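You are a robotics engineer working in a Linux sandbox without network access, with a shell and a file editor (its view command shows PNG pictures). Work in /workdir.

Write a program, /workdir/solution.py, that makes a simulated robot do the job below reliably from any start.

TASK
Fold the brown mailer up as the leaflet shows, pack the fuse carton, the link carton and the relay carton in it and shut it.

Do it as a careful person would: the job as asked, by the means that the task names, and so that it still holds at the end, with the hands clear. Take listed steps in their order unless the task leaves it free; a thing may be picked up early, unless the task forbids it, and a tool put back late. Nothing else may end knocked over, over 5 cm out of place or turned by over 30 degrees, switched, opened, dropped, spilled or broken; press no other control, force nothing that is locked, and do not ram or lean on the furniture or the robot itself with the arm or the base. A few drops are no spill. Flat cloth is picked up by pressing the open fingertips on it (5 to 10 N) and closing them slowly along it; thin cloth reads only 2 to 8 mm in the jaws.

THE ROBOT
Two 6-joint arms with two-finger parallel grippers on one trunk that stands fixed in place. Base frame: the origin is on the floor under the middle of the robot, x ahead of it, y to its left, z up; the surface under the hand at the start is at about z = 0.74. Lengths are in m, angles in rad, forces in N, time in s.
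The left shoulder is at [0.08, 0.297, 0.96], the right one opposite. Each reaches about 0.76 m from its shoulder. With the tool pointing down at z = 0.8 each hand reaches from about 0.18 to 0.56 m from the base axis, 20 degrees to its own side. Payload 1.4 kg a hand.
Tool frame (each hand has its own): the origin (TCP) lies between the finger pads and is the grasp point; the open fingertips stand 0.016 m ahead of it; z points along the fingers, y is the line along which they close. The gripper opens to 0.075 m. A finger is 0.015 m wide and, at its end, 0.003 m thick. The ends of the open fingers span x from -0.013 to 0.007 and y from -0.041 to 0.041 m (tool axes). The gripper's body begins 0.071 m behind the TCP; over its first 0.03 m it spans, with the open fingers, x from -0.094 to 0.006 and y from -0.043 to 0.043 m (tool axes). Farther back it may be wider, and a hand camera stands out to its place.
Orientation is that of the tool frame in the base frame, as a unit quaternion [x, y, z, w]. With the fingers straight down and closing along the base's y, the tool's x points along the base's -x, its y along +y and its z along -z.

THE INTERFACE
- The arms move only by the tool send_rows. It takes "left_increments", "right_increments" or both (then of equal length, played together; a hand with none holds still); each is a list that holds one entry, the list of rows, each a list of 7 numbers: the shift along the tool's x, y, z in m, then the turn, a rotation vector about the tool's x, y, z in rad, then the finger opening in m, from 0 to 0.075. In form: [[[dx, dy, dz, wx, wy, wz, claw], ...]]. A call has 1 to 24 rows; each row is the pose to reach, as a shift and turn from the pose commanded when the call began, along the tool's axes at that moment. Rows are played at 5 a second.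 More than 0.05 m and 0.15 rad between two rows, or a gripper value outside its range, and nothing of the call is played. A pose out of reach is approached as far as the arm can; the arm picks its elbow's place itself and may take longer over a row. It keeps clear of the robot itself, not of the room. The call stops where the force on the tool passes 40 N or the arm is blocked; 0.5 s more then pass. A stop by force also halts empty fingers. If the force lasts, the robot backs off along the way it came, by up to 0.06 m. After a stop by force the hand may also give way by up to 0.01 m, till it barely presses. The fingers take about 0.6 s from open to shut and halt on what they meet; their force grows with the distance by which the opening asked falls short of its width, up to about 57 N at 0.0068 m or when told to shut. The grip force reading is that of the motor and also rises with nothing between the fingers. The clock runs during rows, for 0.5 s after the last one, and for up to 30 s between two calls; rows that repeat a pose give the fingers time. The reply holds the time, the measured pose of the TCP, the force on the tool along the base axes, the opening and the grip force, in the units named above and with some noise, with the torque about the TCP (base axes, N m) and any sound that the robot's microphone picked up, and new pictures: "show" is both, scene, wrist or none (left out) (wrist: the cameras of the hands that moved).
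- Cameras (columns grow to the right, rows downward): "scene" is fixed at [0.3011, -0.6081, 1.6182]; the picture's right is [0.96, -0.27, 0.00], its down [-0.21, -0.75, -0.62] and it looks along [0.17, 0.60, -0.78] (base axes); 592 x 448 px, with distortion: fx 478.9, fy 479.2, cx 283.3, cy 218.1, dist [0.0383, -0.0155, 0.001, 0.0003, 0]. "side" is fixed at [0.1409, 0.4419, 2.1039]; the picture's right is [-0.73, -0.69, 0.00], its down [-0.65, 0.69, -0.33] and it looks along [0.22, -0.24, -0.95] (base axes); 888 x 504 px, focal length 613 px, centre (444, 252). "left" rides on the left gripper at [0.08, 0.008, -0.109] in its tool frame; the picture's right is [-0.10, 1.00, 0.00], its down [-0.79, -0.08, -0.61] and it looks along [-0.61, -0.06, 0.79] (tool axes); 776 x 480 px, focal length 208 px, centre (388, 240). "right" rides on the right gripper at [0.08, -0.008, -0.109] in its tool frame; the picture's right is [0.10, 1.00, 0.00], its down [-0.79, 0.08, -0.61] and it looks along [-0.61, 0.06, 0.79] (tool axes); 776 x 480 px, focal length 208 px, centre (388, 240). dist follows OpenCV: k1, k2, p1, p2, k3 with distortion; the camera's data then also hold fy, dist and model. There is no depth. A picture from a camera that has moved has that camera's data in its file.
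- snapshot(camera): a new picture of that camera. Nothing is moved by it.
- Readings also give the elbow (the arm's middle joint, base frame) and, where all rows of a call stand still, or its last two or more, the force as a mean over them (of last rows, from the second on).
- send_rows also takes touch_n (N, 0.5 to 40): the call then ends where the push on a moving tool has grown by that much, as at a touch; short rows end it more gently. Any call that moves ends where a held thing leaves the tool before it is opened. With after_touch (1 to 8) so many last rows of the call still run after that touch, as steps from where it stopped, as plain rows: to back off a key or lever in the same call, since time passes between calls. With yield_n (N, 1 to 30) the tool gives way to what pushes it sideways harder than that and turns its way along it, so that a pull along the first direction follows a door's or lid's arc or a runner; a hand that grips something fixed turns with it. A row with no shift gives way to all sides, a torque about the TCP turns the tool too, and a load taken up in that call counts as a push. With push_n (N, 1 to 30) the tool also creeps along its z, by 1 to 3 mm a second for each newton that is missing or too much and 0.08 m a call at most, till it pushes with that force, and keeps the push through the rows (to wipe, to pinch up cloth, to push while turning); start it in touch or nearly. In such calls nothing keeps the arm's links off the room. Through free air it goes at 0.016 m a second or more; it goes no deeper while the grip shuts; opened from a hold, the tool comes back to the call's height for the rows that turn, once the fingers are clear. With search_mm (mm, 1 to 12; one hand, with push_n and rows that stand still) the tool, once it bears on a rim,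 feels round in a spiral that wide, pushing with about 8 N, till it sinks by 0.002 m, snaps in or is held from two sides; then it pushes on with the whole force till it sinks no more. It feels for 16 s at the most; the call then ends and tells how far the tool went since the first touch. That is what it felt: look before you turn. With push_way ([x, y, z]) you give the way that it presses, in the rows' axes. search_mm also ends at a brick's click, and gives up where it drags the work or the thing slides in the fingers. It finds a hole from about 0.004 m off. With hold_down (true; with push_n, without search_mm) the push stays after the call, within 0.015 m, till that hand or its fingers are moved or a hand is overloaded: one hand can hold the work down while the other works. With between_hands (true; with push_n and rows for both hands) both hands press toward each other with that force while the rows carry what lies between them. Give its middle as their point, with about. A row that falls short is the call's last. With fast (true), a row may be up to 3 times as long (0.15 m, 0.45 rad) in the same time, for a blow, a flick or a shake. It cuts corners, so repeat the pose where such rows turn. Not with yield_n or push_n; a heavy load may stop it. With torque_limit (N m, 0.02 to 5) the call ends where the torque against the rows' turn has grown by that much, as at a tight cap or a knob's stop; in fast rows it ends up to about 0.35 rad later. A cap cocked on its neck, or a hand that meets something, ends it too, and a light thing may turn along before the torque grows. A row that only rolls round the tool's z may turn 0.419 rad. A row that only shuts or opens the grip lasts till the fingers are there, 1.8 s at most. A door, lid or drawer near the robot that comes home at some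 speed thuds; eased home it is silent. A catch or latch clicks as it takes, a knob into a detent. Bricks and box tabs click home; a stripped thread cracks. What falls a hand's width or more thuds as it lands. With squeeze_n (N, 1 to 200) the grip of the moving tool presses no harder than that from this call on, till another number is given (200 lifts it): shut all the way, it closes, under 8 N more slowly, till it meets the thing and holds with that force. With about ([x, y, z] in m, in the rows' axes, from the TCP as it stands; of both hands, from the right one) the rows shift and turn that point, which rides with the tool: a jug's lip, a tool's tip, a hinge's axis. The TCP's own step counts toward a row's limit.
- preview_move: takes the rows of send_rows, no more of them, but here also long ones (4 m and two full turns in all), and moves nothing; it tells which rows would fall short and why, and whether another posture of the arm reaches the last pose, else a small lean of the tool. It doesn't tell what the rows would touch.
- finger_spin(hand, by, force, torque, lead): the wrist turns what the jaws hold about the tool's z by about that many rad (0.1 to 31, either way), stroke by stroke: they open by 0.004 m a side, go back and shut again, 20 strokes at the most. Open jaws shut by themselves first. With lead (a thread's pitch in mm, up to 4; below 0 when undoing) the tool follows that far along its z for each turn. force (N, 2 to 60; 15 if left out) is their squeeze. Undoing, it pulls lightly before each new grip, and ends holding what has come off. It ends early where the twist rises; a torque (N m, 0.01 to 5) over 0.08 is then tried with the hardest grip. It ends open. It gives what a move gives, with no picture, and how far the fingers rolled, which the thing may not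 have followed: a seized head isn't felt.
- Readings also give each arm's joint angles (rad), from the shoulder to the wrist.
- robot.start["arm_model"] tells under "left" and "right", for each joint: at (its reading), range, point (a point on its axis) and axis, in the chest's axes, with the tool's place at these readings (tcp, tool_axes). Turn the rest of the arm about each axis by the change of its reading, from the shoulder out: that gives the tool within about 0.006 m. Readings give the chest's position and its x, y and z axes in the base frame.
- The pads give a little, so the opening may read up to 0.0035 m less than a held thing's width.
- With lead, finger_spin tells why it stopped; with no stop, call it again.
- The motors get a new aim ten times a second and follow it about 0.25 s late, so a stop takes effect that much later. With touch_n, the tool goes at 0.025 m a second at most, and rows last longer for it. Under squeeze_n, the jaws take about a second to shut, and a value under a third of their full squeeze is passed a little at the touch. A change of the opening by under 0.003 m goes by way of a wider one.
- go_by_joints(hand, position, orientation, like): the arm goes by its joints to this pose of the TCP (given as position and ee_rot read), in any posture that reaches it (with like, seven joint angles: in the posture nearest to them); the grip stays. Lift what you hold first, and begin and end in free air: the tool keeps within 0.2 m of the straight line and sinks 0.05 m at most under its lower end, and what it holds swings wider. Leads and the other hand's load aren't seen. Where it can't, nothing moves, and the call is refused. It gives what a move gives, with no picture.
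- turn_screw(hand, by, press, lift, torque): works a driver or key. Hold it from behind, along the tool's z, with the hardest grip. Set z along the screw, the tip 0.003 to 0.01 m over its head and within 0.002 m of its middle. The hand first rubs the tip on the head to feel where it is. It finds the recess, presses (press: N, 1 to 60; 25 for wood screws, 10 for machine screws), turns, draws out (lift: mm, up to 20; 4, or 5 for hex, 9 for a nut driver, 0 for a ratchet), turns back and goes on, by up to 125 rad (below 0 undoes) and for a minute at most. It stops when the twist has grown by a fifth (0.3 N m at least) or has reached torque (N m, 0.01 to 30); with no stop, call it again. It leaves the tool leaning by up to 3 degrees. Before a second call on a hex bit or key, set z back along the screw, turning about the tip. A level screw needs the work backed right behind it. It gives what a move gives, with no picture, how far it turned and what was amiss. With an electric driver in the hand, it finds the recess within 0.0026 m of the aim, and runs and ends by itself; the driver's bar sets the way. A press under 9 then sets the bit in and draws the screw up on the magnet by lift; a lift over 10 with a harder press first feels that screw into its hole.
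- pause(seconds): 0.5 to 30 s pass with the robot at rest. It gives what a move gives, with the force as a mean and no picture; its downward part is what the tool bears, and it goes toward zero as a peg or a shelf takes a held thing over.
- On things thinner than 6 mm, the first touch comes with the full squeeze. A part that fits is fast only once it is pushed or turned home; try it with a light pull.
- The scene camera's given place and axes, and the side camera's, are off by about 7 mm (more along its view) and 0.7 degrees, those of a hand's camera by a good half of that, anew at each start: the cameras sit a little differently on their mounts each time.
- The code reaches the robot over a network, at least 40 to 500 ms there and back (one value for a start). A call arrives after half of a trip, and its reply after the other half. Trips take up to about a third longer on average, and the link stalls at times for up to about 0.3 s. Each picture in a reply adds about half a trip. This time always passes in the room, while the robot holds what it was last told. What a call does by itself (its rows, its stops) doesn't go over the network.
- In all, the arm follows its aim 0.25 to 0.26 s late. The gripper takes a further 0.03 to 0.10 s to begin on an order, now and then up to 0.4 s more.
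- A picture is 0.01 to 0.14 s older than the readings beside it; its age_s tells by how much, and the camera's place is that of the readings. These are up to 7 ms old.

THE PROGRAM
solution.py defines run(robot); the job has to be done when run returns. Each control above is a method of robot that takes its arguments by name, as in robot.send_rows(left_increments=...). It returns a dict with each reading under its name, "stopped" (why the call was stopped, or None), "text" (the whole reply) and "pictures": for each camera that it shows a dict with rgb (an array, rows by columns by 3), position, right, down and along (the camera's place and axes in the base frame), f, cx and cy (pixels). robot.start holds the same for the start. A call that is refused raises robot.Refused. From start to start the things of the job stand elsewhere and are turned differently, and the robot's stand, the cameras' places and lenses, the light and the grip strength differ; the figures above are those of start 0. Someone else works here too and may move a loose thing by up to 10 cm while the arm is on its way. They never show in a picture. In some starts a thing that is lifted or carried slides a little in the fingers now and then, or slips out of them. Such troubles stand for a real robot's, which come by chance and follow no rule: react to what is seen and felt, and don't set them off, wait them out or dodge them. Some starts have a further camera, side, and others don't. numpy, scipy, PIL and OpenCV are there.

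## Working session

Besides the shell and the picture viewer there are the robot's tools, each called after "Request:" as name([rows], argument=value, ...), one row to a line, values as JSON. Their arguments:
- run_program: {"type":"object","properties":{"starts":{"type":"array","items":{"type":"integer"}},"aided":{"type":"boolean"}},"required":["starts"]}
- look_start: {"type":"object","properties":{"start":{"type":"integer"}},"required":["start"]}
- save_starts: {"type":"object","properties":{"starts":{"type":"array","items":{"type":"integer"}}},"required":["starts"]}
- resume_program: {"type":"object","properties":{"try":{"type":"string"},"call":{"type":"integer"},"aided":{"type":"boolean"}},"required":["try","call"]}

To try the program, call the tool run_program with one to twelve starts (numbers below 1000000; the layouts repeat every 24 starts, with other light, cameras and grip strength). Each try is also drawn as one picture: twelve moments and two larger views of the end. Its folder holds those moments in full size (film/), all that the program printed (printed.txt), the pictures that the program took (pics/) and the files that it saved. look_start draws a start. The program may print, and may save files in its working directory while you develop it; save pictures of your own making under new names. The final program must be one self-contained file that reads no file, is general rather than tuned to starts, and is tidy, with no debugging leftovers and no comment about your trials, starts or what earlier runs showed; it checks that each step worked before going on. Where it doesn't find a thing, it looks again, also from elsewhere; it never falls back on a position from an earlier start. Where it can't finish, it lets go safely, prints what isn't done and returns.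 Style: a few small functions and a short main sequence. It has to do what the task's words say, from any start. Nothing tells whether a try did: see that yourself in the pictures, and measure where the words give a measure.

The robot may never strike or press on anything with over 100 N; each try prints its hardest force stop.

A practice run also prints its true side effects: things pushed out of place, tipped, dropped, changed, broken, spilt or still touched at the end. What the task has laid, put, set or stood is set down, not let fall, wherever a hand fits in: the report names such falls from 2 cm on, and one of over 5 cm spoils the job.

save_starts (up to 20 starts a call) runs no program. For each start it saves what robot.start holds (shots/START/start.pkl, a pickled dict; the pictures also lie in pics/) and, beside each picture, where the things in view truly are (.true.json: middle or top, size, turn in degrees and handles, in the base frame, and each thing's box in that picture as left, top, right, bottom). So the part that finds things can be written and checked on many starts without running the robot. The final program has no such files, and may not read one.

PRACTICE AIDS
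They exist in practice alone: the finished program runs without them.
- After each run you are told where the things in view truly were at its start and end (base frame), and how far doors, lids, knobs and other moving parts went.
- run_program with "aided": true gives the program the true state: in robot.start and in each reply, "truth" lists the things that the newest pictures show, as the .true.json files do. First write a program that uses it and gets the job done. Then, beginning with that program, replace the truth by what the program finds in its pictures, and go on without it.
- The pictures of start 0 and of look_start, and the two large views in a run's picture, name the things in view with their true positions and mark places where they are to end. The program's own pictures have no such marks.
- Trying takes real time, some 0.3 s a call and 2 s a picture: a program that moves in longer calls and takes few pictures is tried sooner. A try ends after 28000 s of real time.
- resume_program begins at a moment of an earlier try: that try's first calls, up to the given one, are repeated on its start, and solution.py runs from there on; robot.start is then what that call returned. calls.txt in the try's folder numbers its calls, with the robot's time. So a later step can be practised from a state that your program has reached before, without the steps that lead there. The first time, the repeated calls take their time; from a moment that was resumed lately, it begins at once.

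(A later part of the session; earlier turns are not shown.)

```bash
cd /workdir && cat src/50_fold.py
```

```text
FRICTION = 0.65


class Worker:
    """A hand at the mailer. Its steps are given from the mailer's middle: x to the hand's own side, y away."""

    def __init__(self, mailer, side, heading=-90):
        self.mailer, self.cell, self.hand = mailer, mailer.cell, mailer.cell.hands[side]
        self.side, self.heading, self.flip = side, heading, np.diag([1, side, 1, 1])

    @property
    def other(self):
        return Worker(self.mailer, -self.side, self.heading)

    @property
    def frame(self):
        return self.mailer.pose @ pose(axes=turn(Z, -90 - self.heading)) @ np.diag([self.side, 1, 1, 1])

    def placed(self, step):
        step = moved(self.frame, step)
        return Step(step.pose @ self.flip, step.gap, step.push * np.repeat([1, self.side], 3))

    def local(self, tool):
        return inv(self.frame) @ tool @ self.flip

    def move(self, *steps, **options):
        self.cell.move({self.hand: [self.placed(step) for step in steps]}, **options)

    def look(self, expect=()):
        self.mailer.look("scene", self.hand.name, expect=expect)

    def look_down(self, expect):
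        """Look from above the mailer, where panels that stand out from it show against the table."""
        self.cell.swing({self.hand: self.placed(touch(np.array([50, -40, 235]), pointing(110, 15), 16 * Z))})
        self.look(expect)

    def approach(self, step):
        """Swing to a step near the mailer, look from there, and follow if it has been moved meanwhile."""
        for _ in range(3):
            self.cell.swing({self.hand: self.placed(step)})
            self.look()
            if norm(offset(self.hand.step.pose, self.placed(step).pose)[:3]) < 15:
                return
        raise Trouble("the mailer does not stay in its place")

    def shift(self, *shifts, gap=None, **options):
        """Stop pressing, then go to places given from where the hand is."""
        here = Step(self.local(self.hand.step.pose), self.hand.gap if gap is None else gap)
        self.move(here, here, *[shifted(here, shift) for shift in shifts], **options)

    def pinch(self, step):
        self.move(step._replace(gap=0), settle=3, squeeze_n=200)
        self.check_pinch()

    def check_pinch(self):
        require(1.2 < self.hand.opening < 6, "the fingers do not hold the card")


def shifted(step, shift):
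    return Step(pose(shift) @ step.pose, step.gap)


def toward(angle):
    return turn(-Y, angle) @ X


def leaning(angle, tilt=35):
    """Tool axes for fingers that lie flat on a panel which has risen by this angle."""
    return turn(-Y, angle - 90) @ pointing(90, tilt)


def arc(start, end):
    return np.linspace(start, end, int(abs(end - start) / 7) + 2)


def through(shape, *stages):
    """The steps that shape gives as its numbers pass through the stages."""
    return [shape(*stage) for pair in zip(stages, stages[1:]) for stage in np.linspace(*pair, 6)[1:]]


def rest(cell, *hands, out=370):
    cell.swing({hand: Step(pose([300, -hand.side * out, 960], pointing(0, 0)), 60) for hand in hands or cell.hands.values()})


def survey(mailer):
    """Find the blank, and picture it from postures like those of the work to come."""
    cell, shots = mailer.cell, []
    postures = [((230, 0, 110), leaning(90, 28)), ((190, 0, 90), leaning(40)), ((150, 60, 110), pointing(134, 38, -120)),
                ((60, -20, 90), leaning(90)), ((40, 0, 90), leaning(122)), ((25, -59, 90), pointing(180, 33)),
                ((60, -60, 100), pointing(90, 0)), ((200, -90, 180), pointing(100, 5))]
    rest(cell)
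    views = cell.views()
    mailer.pose = lying(400, 0, -90)
    for worker in Worker(mailer, -1), Worker(mailer, 1):
        for place, axes in postures:
            cell.swing({worker.hand: worker.placed(touch(np.array(place), axes, 16 * Z, 60))})
            shots.append((*cell.views(worker.hand.name), worker.hand, worker.hand.joints))
        rest(cell, worker.hand)
    scene, = cell.views("scene")
    require(np.mean(scene.table[views[0].card]) < 0.004, "the blank has been moved meanwhile")
    mailer.find(views)
    calibrate(cell, mailer, scene, shots)


def press(worker, place, axes, gap, force):
    steps = [touch(place, axes, (6, 0, 16), gap, -push * Z) for push in (0, force)]
    worker.cell.swing({worker.hand: worker.placed(shifted(steps[0], 90 * Z))})
    worker.move(shifted(steps[0], 6 * Z))
    worker.move(*steps, speed=15)


def glide(middle, way, degrees):
    """Stages of a turn about a point which at the same time goes its way."""
    return [pose(share * way) @ hinge(middle, Z, share * degrees) for share in np.linspace(0, 1, 12)]


def upright(hand, place):
    """The steepest tool axes with which the arm reaches a place on the table."""
    way = (place - hand.chain.points[0])[:2]
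    heading = np.degrees(np.arctan2(way[1], way[0]))
    return pointing(heading, max(-8, (norm(way) - 440) / 4.3), -heading)


def press_tracks(cell, stages):
    """The ways of two small panels, one for each hand, that stay in easy reach for as many stages as can be."""
    small, front = both_halves([(127, -88), (135, 0), (203, 0), (127, 88), (118, 185), (0, 265)]), (0, -85)

    def tracks(spots):
        pair = np.array([[carry(stage, (*spot, CARD)) for stage in stages] for spot in spots])
        reach = np.max([norm((track - hand.chain.points[0])[:, :2], axis=1) for track, hand in zip(pair, cell.hands.values())], 0)
        count = np.cumprod((reach < 520) & (np.min(pair, 0)[:, 0] > 345) & ((pair[0] - pair[1])[:, 1] > 170)).sum()
        return ((count - 1) / (3 if front in spots else 1), -reach.max()), pair[:, :count]

    _, best = max(map(tracks, product([*small, front], repeat=2)), key=lambda rated: rated[0])
    require(best.shape[1] > 1, "the blank cannot be reached with both hands")
    return best


def drag(mailer, way, degrees):
    """Slide and turn the flat blank under the fingertips of both hands."""
    cell, paths = mailer.cell, {}
    stages = [stage @ mailer.pose for stage in glide(carry(mailer.pose, MIDDLE), 1.1 * way, 1.1 * degrees)]
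    for hand, places in zip(cell.hands.values(), press_tracks(cell, stages)):
        pushes = [8 * (FRICTION * step / (norm(step) + 0.05) - Z) for step in np.diff(places, axis=0, append=places[-1:])]
        paths[hand] = [touch(place, upright(hand, place), (3, 0, 16), 0, push) for place, push in zip(places, pushes)]
    cell.swing({hand: shifted(path[0], 70 * Z) for hand, path in paths.items()})
    cell.move({hand: [shifted(path[0], 6 * Z)] for hand, path in paths.items()})
    cell.move({hand: [shifted(path[0], 0 * Z), *path] for hand, path in paths.items()}, speed=25)
    cell.move({hand: [shifted(path[-1], height * Z) for height in (0, 90)] for hand, path in paths.items()})
    note(f" drag {len(places)} aimed {stages[len(places) - 1][:2, 3].round()} {heading_of(stages[len(places) - 1]):.0f}")


def sideways(side, out):
    """The pose at which the front wall faces one hand and the lid the other."""
    return lying(403, -side * out, 90 - 90 * side)


def line_up(mailer, side):
    """Bring the blank near, then turn it sideways."""
    goal = sideways(side, 45) @ hinge(MIDDLE, Z, 16 * side)
    for _ in range(9):
        mailer.search()
        way, degrees = carry(goal, MIDDLE) - carry(mailer.pose, MIDDLE), heading_of(goal @ inv(mailer.pose))
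        if abs(way[0]) < 18 and abs(way[1]) < 20 and abs(degrees) < 14:
            return rest(mailer.cell)
        drag(mailer, way, degrees if norm(way) < 70 else 0)
    raise Trouble("the blank does not follow the fingers")


def span(worker, crease, width, now):
    """Grip a panel between its crease and its edge and tip it up, so that the edge stays off the table."""
    x, y, _ = crease = crease + CARD / 2 * Z
    width = (width * toward(now) + CARD / 2 * toward(now - 90))[0]
    gap, wide = width + 7, min(75, width + 12)

    def at_edge(clear, push=0 * Z):
        return touch(np.array([x + width + clear, y, 0]), leaning(84, 14), (6, -gap / 2, 16), gap, push)

    def at_crease(tip, order, down, share=1):
        """One fingertip holds the crease down with its share of the force while the hand tips about it."""
        spread = order if order == gap else np.interp(tip, [9, 26], [gap - 2, width])
        force = down * Z + np.interp(tip, [-2.6, 6, 30, 50], [0, 5.5, 5.5, 1]) * toward(tip)
        return touch(crease - np.interp(tip, [9, 26], [inside, inside - 3.5]) * X, leaning(90 + tip, 14),
                     (6, spread / 2, 16), order, -force, (6, spread * (share - 0.5), 16))

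    worker.approach(shifted(at_edge(5), 65 * Z))
    worker.move(shifted(at_edge(5), 6 * Z))
    worker.move(at_edge(5, -2 * Z), at_edge(-2, -2 * Z - 2 * X), speed=20, settle=1)
    inside = x + 2 - carry(worker.local(worker.hand.at), (6, gap / 2, 16))[0]
    angle = next((tip for tip in np.arange(52 - now, 25, -2) if worker.hand.reaches(worker.placed(at_crease(tip, 0, 0)))), 25)
    with suppress(Trouble):
        worker.move(at_crease(-2.6, gap, 4, 0.5), at_crease(-2.6, gap, 13, 0.85), settle=2)
        for down, share, squeeze in (13, 0.85, 9), (20, 0.9, 9), (20, 0.9, 17):
            worker.move(at_crease(-2.6, 0, down, share), settle=1, squeeze_n=squeeze)
        note(" span closed")
        worker.move(*[at_crease(tip, 0, 20) for tip in (-2, -1.2, -0.4, 0.4, 1.2, 3, 6, 9, 13, 17, *arc(21, angle))], speed=40)
        note(f" span {angle:.0f} inside {inside:.0f} g {worker.hand.opening - width:.1f}")
        if worker.hand.opening > width - 12:
            worker.move(*[at_crease(angle - 12, order, down) for order, down in [(0, 15), (wide, 7), (wide, 0)]], speed=40)
    worker.shift(15 * Z, speed=40, squeeze_n=200)
    worker.move(shifted(at_edge(5), 65 * Z))


def on_card(crease, angle, reach, force=0 * Z):
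    """The fingers pinching a panel that stands at an angle, so far from its crease."""
    return touch(crease + reach * toward(angle), leaning(angle), 16 * Z, 0, force)


def take_edge(worker, name, crease, width):
    """Tip a flat panel up, get the outer finger under it and pinch it. Gives how far from the crease."""
    angles, reach = worker.mailer.angles, width - 24
    for _ in range(5):
        if angles[name] + angles["back"] < 18:
            span(worker, crease * [1, 1, 0] + CARD / 2 * Z, width, max(0, angles[name]))
            worker.look({name: angles[name] + 12})
    now = angles[name] + angles["back"]
    require(now >= 18, "the edge stays on the table")
    ready, way = on_card(crease, max(38, now - 12), reach), 35 * (X if now < 50 else toward(now))
    ready = ready._replace(gap=2 * (reach * toward(38)[2] - 8) / toward(38)[0])
    worker.cell.swing({worker.hand: worker.placed(shifted(ready, way + 45 * Z))})
    worker.move(shifted(ready, way), ready, speed=40)
    worker.pinch(ready)
    note("scoop")
    return reach


def work_crease(worker, steps, seconds, **options):
    """Card springs back: bend the panel far over and let the crease set there."""
    worker.move(*steps, **options)
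    for waited in range(0, seconds, 30):
        worker.cell.pause(min(30, seconds - waited))
    note("over")


def let_go(worker, gap=26, back=60):
    worker.shift(0 * Z, -back * worker.local(worker.hand.at)[:3, 2], gap=gap, speed=60)
    note(" left")


def tow(worker, goal):
    """Slide the mailer to a pose by the wall that the hand pinches."""
    mailer, hand = worker.mailer, worker.hand
    stages = glide(mailer.pose[:3, 3], (goal - mailer.pose)[:3, 3], heading_of(goal @ inv(mailer.pose)))
    worker.cell.move({hand: [moved(stage, hand.step) for stage in stages]})
    mailer.pose = goal


def raise_front(mailer, side):
    worker, crease = Worker(mailer, side, 90 - 90 * side), np.array([59, 28, CARD / 2])
    mailer.loose = ["front"]
    reach = take_edge(worker, "front", crease, 62.7)
    over = [on_card(crease, angle, reach, -angle / 35 * Z) for angle in arc(84, 139)]
    work_crease(worker, [on_card(crease, angle, reach, -2 * Z) for angle in arc(38, 84)] + over, 60)
    worker.move(*over[::-1])
    tow(worker, sideways(side, -62))
    let_go(worker)
    rest(worker.cell, worker.hand)
    mailer.look(expect={"front": 83})
    require(mailer.angles["front"] > 70, "the front wall has sprung back")


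def raise_back(mailer, side):
    """The back wall is led by the tuck flap, at the far end of the lid, while the other hand holds the floor down."""
    worker, crease = Worker(mailer, side, 90 + 90 * side), np.array([59, 0, CARD / 2])
    mailer.loose, now = ["front", "tuck"], max(0, mailer.angles["back"])
    reach = take_edge(worker, "tuck", crease + 177.2 * toward(now), 57.1)
    mailer.loose.append("back")

    def lift(angle, force=0):
        return on_card(crease + 177.2 * toward(angle), np.interp(angle, [48, 142], [38, 112]), reach,
                       1.5 * toward(angle + 90) - force * toward(angle))

    press(worker.other, np.array([20, -10, CARD]), leaning(74, 16), 0, 12)
    worker.move(*[lift(angle) for angle in arc(now + 3, 98)], lift(98, 5))
    note(" 98")
    worker.other.shift(75 * toward(80), [140, 0, 80])
    rest(worker.cell, worker.other.hand)
    over = [lift(angle, np.interp(angle, [98, 125], [5, 3])) for angle in arc(98, 142)]
    work_crease(worker, over, 60)
    worker.move(*over[::-1], *[lift(angle, 3) for angle in arc(98, 84)])
    let_go(worker)
    worker.shift([-130, 0, 10])
    mailer.look(expect={"back": 79, "tuck": -7})
    require(mailer.angles["back"] > 60, "the back wall has sprung back")


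def front_grip(gap=0, force=0):
    return touch(np.array([25, -59, 40]), pointing(180, 33), 16 * Z, gap, -force * Z)


def release(mailer):
    if mailer.holder:
        let_go(Worker(mailer, mailer.holder.side))
        rest(mailer.cell, mailer.holder)
        mailer.holder = None


def hold_front(worker):
    """Pinch the front wall and press it to the table."""
    def ready():
        return moved(hinge(-59 * Y, X, 90 - worker.mailer.angles["front"]), front_grip(30))

    if worker.mailer.holder is not worker.hand:
        release(worker.mailer)
        worker.approach(shifted(ready(), 60 * Z))
        worker.move(ready(), speed=60)
        worker.pinch(ready())
        worker.mailer.holder = worker.hand
        worker.move(front_grip(0, 8))
        note(" hold front")


def face_robot(worker):
    hold_front(worker)
    worker.move(front_grip(0, 1))
    tow(worker, lying(420, 0, -90))
    worker.move(front_grip(0, 8))
    worker.mailer.look()
    require(abs(heading_of(worker.mailer.pose) + 90) < 8, "the mailer has not turned along")


def fold_ear(worker, name):
    """Lead an ear round its upright crease with a fingertip."""
    wall, crease, axis, _ = PANELS[name, 1]
    along, force, axes = (-89, 0, pointing(190, 35)) if wall == "front" else (89, 0.7, pointing(134, 38, -120))
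    angles = worker.mailer.angles

    def lead(angle, clear=6):
        frame = panel_frames(angles)[wall] @ hinge(crease, axis, angle)
        spot = np.interp(angle, [0, 60], [147, 139]), along, -clear
        return touch(carry(frame, spot), axes, 16 * Z, 0, force * angle / 150 * frame[:3, 2])

    hold_front(worker.other)
    worker.approach(shifted(lead(0, 30), [70, 0, 60]))
    worker.move(shifted(lead(0, 30), 40 * X), lead(0, 30))
    work_crease(worker, [lead(angle) for angle in arc(0, 152)], 20, speed=50)
    worker.move(*[lead(angle) for angle in arc(152, 70)], speed=50)
    worker.shift([70, -10, 40])
    worker.look({(name, worker.side): 88})
    require(angles[name, worker.side] > 65, f"the {name} has sprung back")


def tuck_grip(angles, gap=0, force=0):
    frames, nod = panel_frames(angles), sum(angles.get(name, 0) for name in ("back", "lid", "tuck")) - 90
    return touch(carry(frames["tuck"], (56, 273, CARD / 2)), turn(X, max(4 - nod / 2, nod)) @ pointing(180, 42), 16 * Z, gap,
                 -force * frames["lid"][:3, 1])


def pinch_tuck(worker):
    """Take the standing lid by the corner of its tuck flap and draw it upright."""
    angles = worker.mailer.angles
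    worker.approach(shifted(tuck_grip(angles, 70), [90, -20, 0]))
    worker.move(shifted(tuck_grip(angles, 70), 60 * X), tuck_grip(angles, 70), tuck_grip({"back": 90}, 30), speed=60)
    worker.pinch(tuck_grip({"back": 90}))
    worker.move(tuck_grip({"back": 90}, force=5), speed=40)
    note(" upright")


def raise_side(worker):
    """Lift the mailer so that the fingers get under a side flap, set it down again and lead the flap up to the ears."""
    def under(angle):
        """At first the flap's edge rests on the sloping back of the shut fingers, then their tip leads it."""
        edge, slope = [103.4, 0, CARD / 2] + 130 * toward(angle) + CARD / 2 * toward(angle - 90), max(angle, 49)
        tip = edge - np.interp(angle, [12, 50], [20, 25]) * toward(slope) + 3.5 * toward(slope - 90)
        return touch(tip + np.interp(angle, [30, 80], [-42, -15]) * Y, leaning(33, 25), 16 * Z)

    worker.approach(shifted(under(12), [40, 0, 50]))
    worker.other.move(front_grip(), moved(pose(32 * Z) @ hinge(np.array([25, 0, 40]), Y, 3), front_grip()))
    note("lifted")
    worker.move(shifted(under(12), 40 * X), under(12), speed=50)
    worker.other.move(front_grip(), front_grip(0, 14), speed=50)
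    note("down")
    worker.move(*[under(angle) for angle in arc(12, 90)], speed=60)
    note(" under")
    worker.look({("outer", worker.side): 84})
    require(worker.mailer.angles["outer", worker.side] > 55, "the side flap has not come up")
    worker.move(*through(astride_side, (90, 83, 43, 33, 22), (90, 128, 47, 40, 22)), speed=50)
    note(" 135")
    worker.move(*through(astride_side, (90, 128, 47, 40, 22), (90, 136, 55, 46, 10), (80, 153, 53, 44, 8), (70, 166, 50, 42, 6)), speed=50)
    note("prebent")


def astride_side(outer, inner, reach, lean, clear=4.5, force=0):
    """One finger so far down the inner wall, the other behind the outer wall, as these point at their angles."""
    top, outward = [103.4, -5, CARD / 2] + 63 * toward(outer) + 3.4 * toward(outer + 90), toward(outer - 90)
    tip = top + reach * toward(inner) + 4.5 * toward(inner - 90)
    gap = np.clip(((top - tip) @ outward + clear) / (toward(lean - 90) @ outward), 1, 75)
    return touch(tip, leaning(lean, 25), (0, gap / 2, 16), gap, -force * Z, (0, gap / 2, 4))


def seat_tabs(worker):
    """Bring the inner wall round till its tabs spring into their slots, then press them home by the wall top."""
    flat, pressed, steep = (90, 213, 17, 33, 6, 0), (90, 213, 17, 33, 6, 25), (90, 250, 50, 79, 4.5, 0)
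    worker.move(*through(astride_side, (90, 190, 38, 52, 4.5, 0), (90, 232, 47, 66, 4.5, 0), steep), speed=50)
    for _ in range(3):
        note(" steep")
        worker.move(*through(astride_side, steep, (90, 267, 45, 89, 4.5, 0), (90, 270, 49, 90, 4.2, 0)), speed=10, settle=2)
        note(" home")
        worker.move(astride_side(90, 270, 54, 90, 4.2), speed=10, settle=1)
        note(" slid")
        worker.move(astride_side(90, 266, 55, 89, 5), settle=2)
        note(" eased")
        worker.move(*through(astride_side, (90, 266, 55, 89, 5, 0), steep, (90, 222, 35, 53, 6, 0), flat, pressed), speed=50, settle=2)
        note("pressed")
        if worker.cell.clicks:
            break
        worker.move(*through(astride_side, pressed, (90, 236, 15, 58, 4.5, 8), steep), speed=20)
    worker.move(astride_side(*flat), *[shifted(astride_side(90, 195, 20, 35, 10), shift) for shift in (3 * Z, [60, -20, 50])], speed=60)


def roll_side(worker):
    """Roll a side flap over the ears. For the first one the other hand draws the back wall upright, so that its ear lies low."""
    mailer, holder = worker.mailer, worker.other
    outer, rim, inner = [(name, worker.side) for name in ("outer", "rim", "inner")]
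    rolled = dict.fromkeys((outer, rim, inner), 90)
    hold_front(holder)
    if mailer.angles[inner]:
        worker.approach(shifted(astride_side(55, 160, 42, 35, 14), [40, 0, 60]))
        worker.move(shifted(astride_side(55, 160, 42, 35, 14), [30, 0, 20]), astride_side(70, 166, 50, 42, 6), speed=50)
    else:
        raise_side(worker)
    mailer.angles.update({outer: 74, rim: 80, inner: 10})
    if mailer.angles["inner", holder.side]:
        worker.cell.pause(15)
    else:
        release(mailer)
        pinch_tuck(holder)
    worker.move(*through(astride_side, (70, 166, 50, 42, 6), (82, 174, 44, 46, 5), (90, 190, 38, 52, 4.5)), speed=50)
    note(" astride 190")
    mailer.angles.update({outer: 52, rim: 55, inner: 60})
    seat_tabs(worker)
    if not mailer.holder:
        let_go(holder, 40, 50)
        rest(worker.cell, holder.hand)
    mailer.loose = ["lid"]
    mailer.angles.update({"back": 86, "front": 87, "tuck": 2, ("front ear", worker.side): 90, ("back ear", worker.side): 90})
    worker.look_down(rolled)
    require(worker.cell.clicks or mailer.angles[outer] > 82, "the tabs have not gone home")
    mailer.angles.update(rolled)
    worker.cell.clicks = 0
    rest(worker.cell, worker.hand)
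```

```bash
cd /workdir && cat src/30_arm.py && cat src/40_see.py
```

```text
HAND_WEIGHT_AT = np.array([-35, 0, -85])
SAG = np.array([0, 1, 3.2, 3.1, 13, 7.5]) * 1e-5  # rad for each mm of lever
STIFFNESS = np.array([260, 320, 270, 24, 16, 10])  # N m for each rad

NO_PUSH = np.zeros(6)

Step = namedtuple("Step", "pose gap push", defaults=(0, NO_PUSH))


def touch(place, axes, point, gap=0, force=0 * Z, acting=None):
    """The step that brings a point of the hand to a place, pushing there or at another point."""
    lever = axes @ (point if acting is None else acting)
    return Step(pose(place - axes @ point, axes), gap, np.r_[force, np.cross(lever, force)])


def moved(frame, step):
    return Step(frame @ step.pose, step.gap, (step.push.reshape(2, 3) @ frame[:3, :3].T).ravel())


class Trouble(Exception):
    """A step did not work."""


def require(condition, complaint):
    if not condition:
        raise Trouble(complaint)


class Hand:
    """One arm. Poses are true ones in mm; bias holds by how much its joints are misread."""

    def __init__(self, name, start):
        self.name, self.side = name, 1 if name == "right" else -1
        self.chain = Chain(start["arm_model"][name], np.array(start["chest position"]))
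        self.bias, self.base = np.zeros(6), np.eye(4)
        self.gap = 1000 * start[name + "_finger_gap"]
        self.read(start)
        self.plan, self.push, self.berth = self.joints, NO_PUSH, None
        self.mount = inv(self.chain.forward(self.joints)[0]) @ camera_pose(start["pictures"][name])

    def read(self, reply):
        joints = np.array(reply[self.name + "_joint angles"])[self.chain.used]
        told = pose(1000 * np.array(reply[self.name + "_position"]),
                    Rotation.from_quat(reply[self.name + "_ee_rot"]).as_matrix())
        exact = self.chain.inverse(told, joints)
        self.joints = joints if exact is None else exact
        self.force = np.array(reply[self.name + "_ft_force"])
        self.opening = 1000 * reply[self.name + "_finger_gap"]

    def bend(self, joints):
        """The true joint angles: misread by a bias, and sagging under the hand's weight."""
        tool, jacobian = self.chain.forward(joints)
        lever = jacobian[2] + np.cross(jacobian[3:].T, tool[:3, :3] @ HAND_WEIGHT_AT)[:, 2]
        return joints + self.bias - SAG * lever

    def true(self, joints):
        return self.base @ self.chain.forward(self.bend(joints))[0]

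    @property
    def at(self):
        return self.true(self.joints)

    @property
    def step(self):
        return Step(self.true(self.plan), self.gap, self.push)

    @property
    def lag(self):
        """How far the hand is held off the place where it should be."""
        return norm((self.at - self.step.pose)[:3, 3])

    def solve(self, goal, near):
        joints = self.chain.inverse(inv(self.base) @ goal, near, self.bend)
        require(joints is not None, f"the {self.name} hand cannot reach {goal[:3, 3].round()}")
        return joints

    def reaches(self, *steps):
        """Whether the steps can be reached with the elbow still well bent."""
        postures = (self.chain.inverse(inv(self.base) @ step.pose, self.chain.guess(step.pose), self.bend, 0.001) for step in steps)
        return all(joints is not None and joints[2] > 0.6 for joints in postures)

    def order(self, joints, push):
        """The pose to command so that the soft joints press with this force."""
        torques = self.chain.forward(joints)[1].T @ push / 1000
        return self.chain.forward(np.clip(joints + torques / STIFFNESS, *self.chain.limits.T))[0]

    def rows(self, path, counts):
        rows, joints = [], self.plan
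        for last, step, count in zip(path, path[1:], counts):
            for share in np.arange(1, count + 1) / count:
                joints = self.solve(last.pose @ nudge(share * offset(last.pose, step.pose)), joints)
                rows.append((joints, step.gap, last.push + share * (step.push - last.push)))
        return rows

    def increments(self, rows):
        start = self.order(self.plan, self.push)
        return [(np.r_[offset(start, self.order(joints, push)), gap] / [1e3, 1e3, 1e3, 1, 1, 1, 1e3]).tolist()
                for joints, gap, push in rows]


def row_count(last, step, speed, times=1):
    way = offset(last.pose, step.pose)
    return 1 + int(times * max(norm(way[:3]) / (0.2 * speed), norm(way[3:]) / 0.12,
                               norm((step.push - last.push)[:3]) / 6))


class Cell:
    def __init__(self, robot):
        self.robot, self.reply, self.clicks = robot, robot.start, 0
        self.left, self.right = Hand("left", robot.start), Hand("right", robot.start)
        self.hands = {-1: self.left, 1: self.right}
        self.scene = camera_pose(robot.start["pictures"]["scene"])

    def take(self, reply):
        self.reply = reply
        self.clicks += reply["text"].count("click")
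        for hand in self.hands.values():
            hand.read(reply)

    def pause(self, seconds):
        self.take(self.robot.pause(seconds=seconds))

    def views(self, *cameras):
        self.pause(0.5)
        eyes = {"scene": self.scene, **{hand.name: hand.at @ hand.mount for hand in self.hands.values()}}
        return [View(self.robot.snapshot(camera=name)["pictures"][name], eyes[name]) for name in cameras or eyes]

    def move(self, paths, speed=100, settle=0, **options):
        """Take each hand through its steps on straight lines, the hands keeping pace with each other."""
        paths = {hand: [hand.step, *steps] for hand, steps in paths.items()}
        counts = np.max([[row_count(*pair, speed) for pair in zip(path, path[1:])] for path in paths.values()], 0)
        rows = {hand: hand.rows(path, counts) for hand, path in paths.items()}
        self.play({hand: own + own[-1:] * settle for hand, own in rows.items()}, options)

    def swing(self, steps, **options):
        """Take each hand to its step through free air, all joints turning evenly."""
        ways = {hand: hand.solve(step.pose, hand.chain.guess(step.pose)) - hand.plan for hand, step in steps.items()}
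        count = max(row_count(Step(hand.true(hand.plan + way * i / 8)), Step(hand.true(hand.plan + way * (i + 1) / 8)), 200, 8)
                    for hand, way in ways.items() for i in range(8))
        self.play({hand: [(hand.plan + way * (i + 1) / count, steps[hand].gap, NO_PUSH) for i in range(count)]
                   for hand, way in ways.items()}, options)

    def play(self, rows, options, stops=0):
        """Send rows, 24 at a time."""
        while any(rows.values()):
            self.take(self.robot.send_rows(
                **{hand.name + "_increments": [hand.increments(own[:24])] for hand, own in rows.items()}, **options))
            if self.reply["stopped"] or "out of reach" in self.reply["text"]:
                return self.play(self.rows_left(rows, self.reply["stopped"] or "out of reach", stops), options, stops + 1)
            for hand, own in rows.items():
                hand.plan, hand.gap, hand.push = own[:24][-1]
            rows = {hand: own[24:] for hand, own in rows.items()}

    def rows_left(self, rows, stop, stops):
        """The rows to go on with after a stop. The only harmless one is for card that slid from between open fingers."""
        count = max(map(len, rows.values()))
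        rows = {hand: rows.get(hand, count * [(hand.plan, hand.gap, hand.push)]) for hand in self.hands.values()}
        for hand in rows:
            hand.plan, hand.push = hand.joints, NO_PUSH
        slid = re.search(r"row (\d+) \((\w+) hand\): the held thing left", stop)
        require(slid and stops < 6, stop)
        hand = getattr(self, slid[2])
        played = rows[hand][:int(slid[1])]
        require(played[-1][1] > 0, stop)
        nearest = np.argmin([norm(joints - hand.joints) for joints, *_ in played])
        return {hand: own[nearest:] for hand, own in rows.items()}


class Mailer:
    """Where the mailer is and how far each of its panels is folded, as last seen."""

    def __init__(self, cell):
        self.cell, self.pose, self.angles = cell, None, dict.fromkeys(PANELS, 0)
        self.loose, self.free, self.holder = [], [], None

    def numbers(self):
        return np.r_[self.pose[:2, 3], heading_of(self.pose), [self.angles[name] for name in self.free]]

    def arrange(self, numbers):
        self.pose = lying(*numbers[:3])
        self.angles.update(zip(self.free, numbers[3:]))
        return self.pose @ np.array([frame for name, frame in panel_frames(self.angles).items() if name])

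    def outline(self):
        panel, points, _ = EDGES
        return np.array([carry(frame, point) for frame, point in zip(self.arrange(self.numbers())[panel], points)])

    def merit(self, views):
        def overlap(numbers):
            frames = self.arrange(numbers)
            return sum(view.overlap(frames) for view in views)
        return overlap

    def find(self, views):
        """Search the whole table."""
        borders = [view.card & (cv2.dilate(np.uint8(view.table), np.ones((7, 7))) > 0) for view in views]
        places = [place for view, border in zip(views, borders) if border.any()
                  for place in view.ground(np.argwhere(border)[::5, ::-1]) if norm(place[:2]) < 750]
        require(places, "no card is seen on the table")
        self.free, merit = [], self.merit(views)
        starts = [(*(np.median(places, 0) - turn(Z, heading) @ MIDDLE)[:2], heading) for heading in range(0, 360, 30)]
        self.arrange(max((climb(merit, start, [8, 8, 3]) for start in starts + [self.numbers()]), key=merit))
        for name in self.loose:
            self.free = [name]
            self.arrange(max([self.numbers()] + [[*self.numbers()[:3], angle] for angle in range(0, 91, 10)], key=merit))

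    def fit(self, views):
        def likely(numbers):
            return merit(numbers) - 3 * abs(numbers - start).sum() - norm((numbers - start)[3:]) ** 2 / 3

        count, merit = len(self.free), self.merit(views)
        start = best = self.numbers()
        for steps in [1, 1, 0.4], [5, 5, 2]:
            best = climb(likely, best, steps + count * [2])
        fit_edges(views, lambda change: self.arrange(best + change), np.array([20, 20, 10] + count * [4]), [8, 5, 3])

    def search(self):
        views = self.cell.views()
        self.find(views)
        self.free = list(self.loose)
        self.fit(views)

    def look(self, *cameras, expect=()):
        """Measure the mailer anew. expect: the angles toward which panels have just been folded."""
        views, expect = self.cell.views(*cameras), dict(expect)
        self.free = [name for name in PANELS if name in expect or name in self.loose]
        before, merit = self.numbers(), self.merit(views)
        self.angles.update(expect)
        way = self.numbers() - before
        self.arrange(before + way * max(np.linspace(0, 1, 7), key=lambda share: merit(before + share * way) + 150 * share))
        self.fit(views)


def calibrate(cell, mailer, scene, shots):
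    """Learn from pictures of the flat blank how the arms are misread and how the cameras sit."""
    start, eye, mounts = mailer.numbers(), cell.scene, {hand: hand.mount for hand in cell.hands.values()}

    def arrange(numbers):
        cell.scene = scene.eye = eye @ nudge(numbers[3:9])
        for (hand, mount), own in zip(mounts.items(), numbers[9:].reshape(2, 3, 6)):
            shoulder = pose(hand.chain.points[0])
            hand.bias, hand.mount, hand.base = own[0], mount @ nudge(own[1]), shoulder @ nudge(own[2]) @ inv(shoulder)
        for view, hand, joints in shots:
            view.eye = hand.true(joints) @ hand.mount
        return mailer.arrange(start + numbers[:3])

    arm = np.r_[0.01, 0.01, 0.01, 0.05, 0.03, 0.03, np.repeat([4, 0.007, 15, 0.02], 3)]
    fit_edges([scene] + [view for view, *_ in shots], arrange,
              np.r_[40, 40, 8, np.repeat([10, 0.012], 3), arm, arm], [40, 30, 20, 12, 6, 3, 3])


Carton = namedtuple("Carton", "name size colour place")
CARTONS = [Carton("fuse carton", (85, 34, 28), (358, 16, 0.5), (-48, 6)),
           Carton("link carton", (75, 40, 24), (50, 9, 0.58), (45, 6)),
           Carton("relay carton", (50, 36, 30), (218, 16, 0.5), (-3, 6))]
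CORNERS = np.array([(x, y, z) for x in (-0.5, 0.5) for y in (-0.5, 0.5) for z in (0, 1)])
COMPASS = np.array([turn(Z, angle)[:2, 0] for angle in range(0, 360, 15)]).T


def spot_carton(view, carton):
    """The poses at which a carton would look like a patch of its colour in a view, each with its miss in mm."""
    sides, label = view.coloured(*carton.colour), (view.cover == 0) & (view.hsv[..., 2] > 125)
    mask = cv2.morphologyEx(np.uint8(sides | label), cv2.MORPH_CLOSE, np.ones((5, 5)))
    patches = cv2.connectedComponents(cv2.morphologyEx(mask, cv2.MORPH_OPEN, np.ones((3, 3))))[1]
    found = []
    for patch in np.flatnonzero(np.bincount(patches[sides & (patches > 0)]) > 20):
        pixels = np.argwhere(patches == patch)[:, ::-1]
        extent, middle = (pixels @ COMPASS).max(0) + 0.5, view.ground(pixels.mean(0), carton.size[2] / 2)[0]
        if norm(middle[:2]) < 950 and middle[0] > 150:
            fit = min((least_squares(lambda numbers: (view.project(CORNERS * carton.size, lying(*numbers)) @ COMPASS).max(0) - extent,
                                     [*middle[:2], heading], max_nfev=15) for heading in (5, 65, 125)), key=lambda fit: fit.cost)
            miss = np.sqrt(np.mean(fit.fun ** 2))
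            if miss < 0.8 + 0.04 * np.ptp(pixels, axis=0).mean():
                found.append(((miss + 0.5) * norm(middle - view.eye[:3, 3]) / view.focal[0], lying(*fit.x)))
    return found


def locate(views, carton):
    """The pose of a carton according to the view that shows it best, or None."""
    return min([spot for view in views for spot in spot_carton(view, carton)], key=lambda spot: spot[0], default=(0, None))[1]


def shows(view, carton, frame):
    """Whether a view has a carton's colour where that carton should be."""
    mask = np.zeros(view.tint.shape, np.uint8)
    cv2.fillConvexPoly(mask, cv2.convexHull(np.int32(view.project(CORNERS * carton.size, frame))), 1)
    trace("shows", np.sum(view.coloured(*carton.colour) & (mask > 0)) / max(1, mask.sum()))
    return np.sum(view.coloured(*carton.colour) & (mask > 0)) > 0.04 * mask.sum()
```

```bash
cd /workdir && cat src/10_kin.py src/20_model.py src/25_view.py src/60_pack.py
```

```text
import re
from collections import namedtuple
from contextlib import suppress
from functools import partial
from itertools import product

import cv2
import numpy as np
from numpy.linalg import inv, norm
from scipy.ndimage import map_coordinates
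from scipy.optimize import least_squares
from scipy.spatial.transform import Rotation

TABLE = 740.0
X, Y, Z = np.eye(3)
WRIST = np.array([-44, 0, -166])


def turn(axis, degrees):
    return cv2.Rodrigues(np.radians(degrees) * np.asarray(axis, float))[0]


def pose(place=(0, 0, 0), axes=np.eye(3)):
    result = np.eye(4)
    result[:3, :3], result[:3, 3] = axes, place
    return result


def lying(x, y, heading):
    return pose([x, y, TABLE], turn(Z, heading))


def heading_of(frame):
    return np.degrees(np.arctan2(frame[1, 0], frame[0, 0]))


def hinge(point, axis, degrees):
    axes = turn(axis, degrees)
    return pose(point - axes @ point, axes)


def carry(frame, points):
    return np.asarray(points, float) @ frame[:3, :3].T + frame[:3, 3]


def nudge(six):
    return pose(six[:3], cv2.Rodrigues(np.asarray(six[3:], float))[0])


def offset(start, end):
    """Shift and rotation vector from one pose to another, in the axes of the first."""
    step = np.linalg.inv(start) @ end
    return np.r_[step[:3, 3], Rotation.from_matrix(step[:3, :3]).as_rotvec()]


class Chain:
    """Kinematics of one arm."""

    def __init__(self, model, chest):
        self.used = [i for i, (low, high) in enumerate(model["range"]) if high > low]
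        self.home = np.array(model["at"])[self.used]
        self.limits = np.array(model["range"])[self.used] + [0.01, -0.01]
        self.points = 1000 * (np.array(model["point"])[self.used] + chest)
        axes = np.array(model["axis"])[self.used]
        self.axes = axes / np.linalg.norm(axes, axis=1)[:, None]
        self.tool = pose(1000 * (np.array(model["tcp"]) + chest),
                         Rotation.from_matrix(np.transpose(model["tool_axes"])).as_matrix())

    def links(self, joints):
        frame, frames = np.eye(4), []
        for point, axis, angle in zip(self.points, self.axes, np.degrees(joints - self.home)):
            frame = frame @ hinge(point, axis, angle)
            frames.append(frame)
        return np.array(frames)

    def forward(self, joints):
        """The tool's pose and its Jacobian."""
        frames = self.links(joints)
        tool = frames[-1] @ self.tool
        axes = np.einsum("nij,nj->ni", frames[:, :3, :3], self.axes)
        points = np.einsum("nij,nj->ni", frames[:, :3, :3], self.points) + frames[:, :3, 3]
        return tool, np.c_[np.cross(axes, tool[:3, 3] - points), axes].T

    def guess(self, goal):
        """The start posture, swung round toward a pose."""
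        now, then = [np.arctan2(*(carry(p, WRIST) - self.points[0])[1::-1]) for p in (self.tool, goal)]
        return np.r_[self.home[0] + self.axes[0, 2] * (then - now), self.home[1:5], 0]

    def inverse(self, goal, joints, bend=lambda joints: joints, slack=0.12):
        """Joint angles for a pose of the tool, or None. With a joint at the end of its range the tool may lean by slack."""
        for _ in range(40):
            tool, jacobian = self.forward(bend(joints))
            miss = (offset(tool, goal).reshape(2, 3) @ tool[:3, :3].T).ravel()
            step = np.linalg.lstsq(jacobian, miss, rcond=1e-7)[0]
            step = np.linalg.lstsq(jacobian * (np.clip(joints + step, *self.limits.T) != joints), miss, rcond=1e-7)[0]
            if abs(step).max() < 5e-5:
                return joints if norm(miss[:3]) < 0.5 and norm(miss[3:]) < slack else None
            joints = np.clip(joints + step * min(1, 0.4 / abs(step).max()), *self.limits.T)
        return None


def pointing(heading, tilt, roll=0):
    """Tool axes: the fingers lean from straight down by tilt toward heading, then roll."""
    return turn(Z, heading) @ turn(Y, 180 - tilt) @ turn(Z, -roll)


# The blank as it lies flat, in mm: x to the right, y toward the lid, z up from the table.
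CARD = 3.0
MIDDLE = np.array([0, 45, CARD])


def both_halves(half):
    return half + [(-x, y) for x, y in half[::-1]]


def blank_panels():
    """name: (parent, point on the crease, axis of the crease, outline)"""
    ear = [(100, 62), (151, 62), (154.5, 66), (154.5, 104), (130, 117.5), (100, 120)]
    panels = {
        "floor": (None, (0, 0), X, both_halves([(103.4, -59), (103.4, 59)])),
        "front": ("floor", (0, -59), -X, both_halves(
            [(4, -112), (8, -115), (10, -121.7), (100, -121.7), (100, -59)])),
        "back": ("floor", (0, 59), X, both_halves([(100, 59), (100, 121.8)])),
        "lid": ("back", (0, 121.8), X, both_halves([(92, 121.8), (92, 236.2)])),
        "tuck": ("lid", (0, 236.2), X, both_halves(
            [(87.3, 236.2), (87.3, 271), (84.4, 282), (76, 290.4), (65, 293.3)])),
    }
    for side in (1, -1):
        for name, parent, crease, outline in [
            ("front ear", "front", 100, [(x, -y) for x, y in ear[::-1]]),
            ("back ear", "back", 100, ear),
            ("outer", "floor", 103.4, [(103.4, -60), (166.4, -60), (166.4, 60), (103.4, 60)]),
            ("rim", ("outer", side), 166.4, [(166.4, -56), (173.2, -56), (173.2, 56), (166.4, 56)]),
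            ("inner", ("rim", side), 173.2, [(173.2, -56), (233.5, -53), (233.5, 53), (173.2, 56)]),
            ("wing", "lid", 92, [(92, 124), (102, 126), (115, 133), (130, 148), (146, 172),
                                 (146, 211), (92, 229.5)]),
        ]:
            panels[name, side] = (parent, (side * crease, 0), -side * Y,
                                  [(side * x, y) for x, y in outline[::side]])
    return {name: (parent, np.r_[point, CARD / 2], axis, np.array(outline, float))
            for name, (parent, point, axis, outline) in panels.items()}


PANELS = blank_panels()


def panel_frames(angles):
    frames = {None: np.eye(4)}
    for name, (parent, point, axis, _) in PANELS.items():
        frames[name] = frames[parent] @ hinge(point, axis, angles.get(name, 0))
    return frames


def edge_samples():
    """Points along the edges of all panels: the panel's number, the point, and the way the edge runs."""
    samples = []
    for number, (*_, outline) in enumerate(PANELS.values()):
        for start, way in zip(outline, np.roll(outline, -1, 0) - outline):
            count = max(1, int(norm(way) / 5))
            samples += [(number, [*(start + way * (i + 0.5) / count), 0], [*(way / norm(way)), 0]) for i in range(count)]
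    return [np.array(column) for column in zip(*samples)]


EDGES = edge_samples()
SLABS = [np.array([(x, y, z) for x, y in outline for z in (0, CARD)]) for *_, outline in PANELS.values()]


def camera_pose(picture):
    axes = np.transpose([picture["right"], picture["down"], picture["along"]])
    return pose(1000 * np.array(picture["position"]), Rotation.from_matrix(axes).as_matrix())


class View:
    """A picture, its colours, and the pose of its camera."""

    def __init__(self, picture, eye):
        self.eye = eye
        self.focal = np.array([picture["f"], picture.get("fy", picture["f"])])
        self.centre = np.array([picture["cx"], picture["cy"]])
        self.distortion = np.array(picture.get("dist", np.zeros(5)), float)
        rgb = cv2.GaussianBlur(np.float32(picture["rgb"]), (0, 0), 0.6)
        self.hsv = cv2.cvtColor(rgb, cv2.COLOR_RGB2HSV)
        self.tint = (rgb[..., 0] - rgb[..., 1]) / (rgb.sum(2) + 20)
        self.table = (self.tint < -0.06) & self.coloured(170, 25, 0.15) & (self.hsv[..., 2] > 45)
        self.card = (self.tint > 0.035) & self.coloured(31, 12, 0.22) | (self.hsv[..., 2] < 100) & self.coloured(52, 18, 0.27)
        self.cover = np.float32(self.card) - self.table

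    def coloured(self, hue, spread, saturation):
        return (abs((self.hsv[..., 0] - hue + 180) % 360 - 180) < spread) & (self.hsv[..., 1] > saturation) & (self.hsv[..., 2] > 25)

    def project(self, points, frames=np.eye(4)):
        """Pixels of points that are given in one frame, or each in its own."""
        frames = inv(self.eye) @ frames
        points = np.einsum("...ij,...j->...i", frames[..., :3, :3], points) + frames[..., :3, 3]
        flat = points[..., :2] / np.maximum(points[..., 2:], 10)
        k1, k2, p1, p2, k3 = self.distortion
        square = np.minimum((flat ** 2).sum(-1, keepdims=True), 1.5)
        scale = 1 + square * (k1 + square * (k2 + square * k3)) + 2 * flat @ [[p2], [p1]]
        return self.centre + self.focal * (flat * scale + square * [p2, p1])

    def ground(self, pixels, height=0):
        """Where the rays through pixels come down to a height over the table."""
        flat = cv2.undistortPoints(((pixels - self.centre) / self.focal).reshape(-1, 1, 2), np.eye(3), self.distortion)
        rays = np.c_[flat[:, 0], np.ones(len(flat))] @ self.eye[:3, :3].T
        return self.eye[:3, 3] + rays * (TABLE + height - self.eye[2, 3]) / np.minimum(rays[:, 2:], -0.01)

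    def silhouette(self, frames):
        mask = np.zeros(self.tint.shape, np.uint8)
        counts = [len(slab) for slab in SLABS]
        pixels = np.int32(16 * self.project(np.concatenate(SLABS), np.repeat(frames, counts, 0)))
        for corners in np.split(pixels, np.cumsum(counts[:-1])):
            cv2.fillConvexPoly(mask, cv2.convexHull(corners), 1, shift=4)
        return mask

    def overlap(self, frames):
        """How much more card than table the picture shows where the panels would be."""
        mask = self.silhouette(frames)
        return cv2.mean(self.cover, mask)[0] * cv2.countNonZero(mask)

    def match(self, frames, reach):
        """Pair the panels' outline with nearby borders of card and table. Gives the misses as a function of frames."""
        panel, points, along = [np.concatenate([column, column]) for column in EDGES]
        low, high, ahead = [self.project(points + shift, frames[panel]) for shift in (0, CARD * Z, along)]
        normal = (ahead - low)[:, ::-1] * np.repeat([[1, -1], [-1, 1]], len(panel) // 2, 0)
        normal /= norm(normal, axis=1, keepdims=True) + 1e-9
        points = points + np.outer(((high - low) * normal).sum(1) > 0, CARD * Z)
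        pixels = self.project(points, frames[panel])
        free = map_coordinates(self.silhouette(frames), (pixels + 2.5 * normal).T[::-1], order=0, cval=1) == 0
        panel, points, pixels, normal = panel[free], points[free], pixels[free], normal[free]

        steps = np.arange(-reach - 2.5, reach + 2.6, 0.5)
        line, cover = [map_coordinates(image, (pixels + steps[:, None, None] * normal).T[::-1], order=1)
                       for image in (self.tint, self.cover)]
        drop = (line[:, 4:-6] - line[:, 6:-4]) * (cover[:, :-10] - cover[:, 10:] > 1.5)
        best, found = drop.argmax(1), drop.max(1) > 0.01
        ramp = np.take_along_axis(line, best[:, None] + np.arange(11), 1)[found]
        border = steps[best[found]] + (((ramp - ramp[:, -1:]) / (ramp[:, :1] - ramp[:, -1:])).clip(0, 1).sum(1) - 0.5) / 2
        return lambda frames: ((self.project(points[found], frames[panel[found]]) - pixels[found]) * normal[found]).sum(1) - border


def fit_edges(views, arrange, spread, reaches):
    """The numbers, likely within spread, for which the panels that arrange gives fit the borders in the views."""
    numbers, unit = np.zeros(len(spread)), np.eye(len(spread))
    for reach in reaches:
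        frames = arrange(numbers * spread)
        matches = [view.match(frames, reach) for view in views]

        def misses(numbers):
            frames = arrange(numbers * spread)
            return np.concatenate([match(frames) for match in matches])

        miss, change = misses(numbers), 0 * numbers
        slopes = np.array([misses(numbers + 1e-3 * way) - miss for way in unit]) / 1e-3
        for tolerance in np.geomspace(reach, reach / 5, 6):
            weighed = slopes * 0.2 / (1 + ((miss + change @ slopes) / tolerance) ** 2)
            change = -np.linalg.solve(weighed @ slopes.T + unit, weighed @ miss + numbers)
        numbers += change
    miss = misses(numbers)
    trace("fit", len(miss), np.median(np.r_[abs(miss), 9]).round(2), numbers.round(1) if len(numbers) == 18 else "")
    if len(miss) < 40 or np.median(abs(miss)) > 1.2:
        raise Trouble("the mailer's outline is not found in the pictures")


def climb(merit, numbers, steps):
    """Change one number after another, by ever smaller steps, as long as the merit grows."""
    numbers, best = np.array(numbers, float), merit(numbers)
    for scale in (4, 2, 1):
        before = None
        while best != before:
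            before = best
            for change in np.r_[np.diag(steps), -np.diag(steps)] * scale:
                if (value := merit(numbers + change)) > best:
                    numbers, best = numbers + change, value
    return numbers


SHELF = [(530, 385), (470, 462), (440, 395), (420, 535)]


def seek(cell, *cartons):
    """Look for cartons, from other places too, and give their poses."""
    views = []
    for out in (370, 520, 240):
        rest(cell, out=out)
        views += cell.views()
        frames = [locate(views, carton) for carton in cartons]
        if all(frame is not None for frame in frames):
            return frames
    raise Trouble("a carton is not found")


def carton_grip(carton, tilt=32, lean=0, skew=0, quarters=0):
    """The open fingers at two sides of a carton, in its own axes."""
    axes = turn(Z, skew + 90 * quarters) @ turn(X, lean) @ pointing(0, tilt)
    return touch((carton.size[2] - 15) * Z, axes, 16 * Z, min(75, carton.size[1 - quarters] + 24 + abs(skew) / 2))


def all_grips(carton):
    """Grips for a carton that lies anyhow, the plainest first."""
    turns = product((10, 0, 20, 32, 43), (0, 8, -8), (0, 12, -12, 24, -24, 35, -35), range(1 + (carton.size[0] < 60)))
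    return [carton_grip(carton, *each) for each in sorted(turns, key=lambda each: np.abs(each) @ [0, 2, 1, 20])]


def first_in_reach(hand, frames, grips):
    """The first pose of a carton, taken from either end, and the first grip with which the hand reaches it."""
    for frame, grip in product(frames, grips):
        for end in sorted([frame, frame @ hinge(Z, Z, 180)], key=lambda end: -(end @ grip.pose)[:, 0] @ hand.step.pose[:, 0]):
            if hand.reaches(*[shifted(moved(end, grip), height * Z) for height in (0, 70)]):
                return end, grip
    return None, None


def nearer_hand(cell, frame):
    return cell.left if frame[1, 3] > 0 else cell.right


def pick(cell, carton, frame, grips, height):
    """Lift a carton with the first of the grips that is in reach. Gives the hand and how it holds the carton."""
    hand = nearer_hand(cell, frame)
    for looks in range(4):
        frame, grip = first_in_reach(hand, [frame], grips)
        require(grip, f"the {carton.name} is out of reach")
        above = shifted(moved(frame, grip), 70 * Z)
        if looks and row_count(hand.step, above, 50) < 3:
            break
        cell.swing({hand: above})
        frame = locate(cell.views(hand.name, "scene"), carton)
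        require(frame is not None, f"the {carton.name} is no longer there")
    cell.move({hand: [above, shifted(above, -48 * Z)]}, speed=60)
    cell.move({hand: [shifted(above, -70 * Z)]}, speed=25)
    hand.berth = hand.step._replace(gap=0)
    cell.move({hand: [hand.berth]}, settle=4, squeeze_n=25)
    cell.move({hand: [shifted(hand.berth, height * Z)]}, speed=60)
    note(f"picked {carton.name}", hand.name)
    require(hand.opening > 20, f"the {carton.name} is not in the fingers")
    skew = (heading_of(grip.pose @ hinge(Z, Z, 90)) + 45) % 90 - 45
    return hand, moved(hinge(Z, Z, -skew), grip._replace(gap=0))


def set_down(cell, hand, step, height, clear):
    cell.move({hand: [shifted(step, height * Z), shifted(step, 8 * Z)]})
    cell.move({hand: [step._replace(push=np.r_[-2 * Z, 0, 0, 0])]}, speed=20)
    note(" down")
    step, hand.berth = step._replace(gap=min(75, hand.opening + clear)), None
    cell.move({hand: [step, step, step, shifted(step, max(70, height) * Z)]}, speed=60)


def park(mailer, carton):
    """Set a carton aside, clear of the blank and of the hands' ways, and turned as it is to be packed."""
    cell = mailer.cell
    frame, *others = seek(cell, carton, *[other for other in CARTONS if other != carton])
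    hand, grip = pick(cell, carton, frame, all_grips(carton), 40)
    taken = np.concatenate([mailer.outline(), *[carry(other, np.outer([-1, 0, 1], 40 * X)) for other in others]])
    spots = sorted([lying(x, -hand.side * y, 0) for x, y in SHELF], key=lambda spot: -min(60, *norm(taken - spot[:3, 3], axis=1)))
    spot, grip = first_in_reach(hand, spots, [grip])
    require(grip, "no free place is in reach")
    set_down(cell, hand, moved(spot, grip), 40, 20)


def pack(mailer, carton):
    cell, place, grips = mailer.cell, pose([*carton.place, CARD], turn(Z, 90)), [carton_grip(carton)]
    release(mailer)
    frame, = seek(cell, carton)
    inside = all(abs(inv(mailer.pose) @ frame)[:2, 3] < [95, 57])
    if not inside and (abs(frame[1, 0]) > 0.5 or not first_in_reach(nearer_hand(cell, frame), [frame], grips)[1]):
        park(mailer, carton)
        frame, = seek(cell, carton)
    hand, grip = pick(cell, carton, frame, grips, 79 if inside else 40)
    beside = moved(mailer.pose @ pose([230 * hand.side, 0, 82], turn(Z, 90)), grip)
    cell.move({hand: [beside if inside else shifted(beside, -42 * Z)]})
    mailer.look("scene", hand.name)
    cell.move({hand: [beside]})
    set_down(cell, hand, moved(mailer.pose @ place, grip), 79, 7)
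    note("packed", hand.name)
    require(shows(*cell.views(hand.name), carton, mailer.pose @ place), f"the {carton.name} is not seen in the mailer")
    cell.move({hand: [shifted(beside, 18 * Z)._replace(gap=60)]})
```

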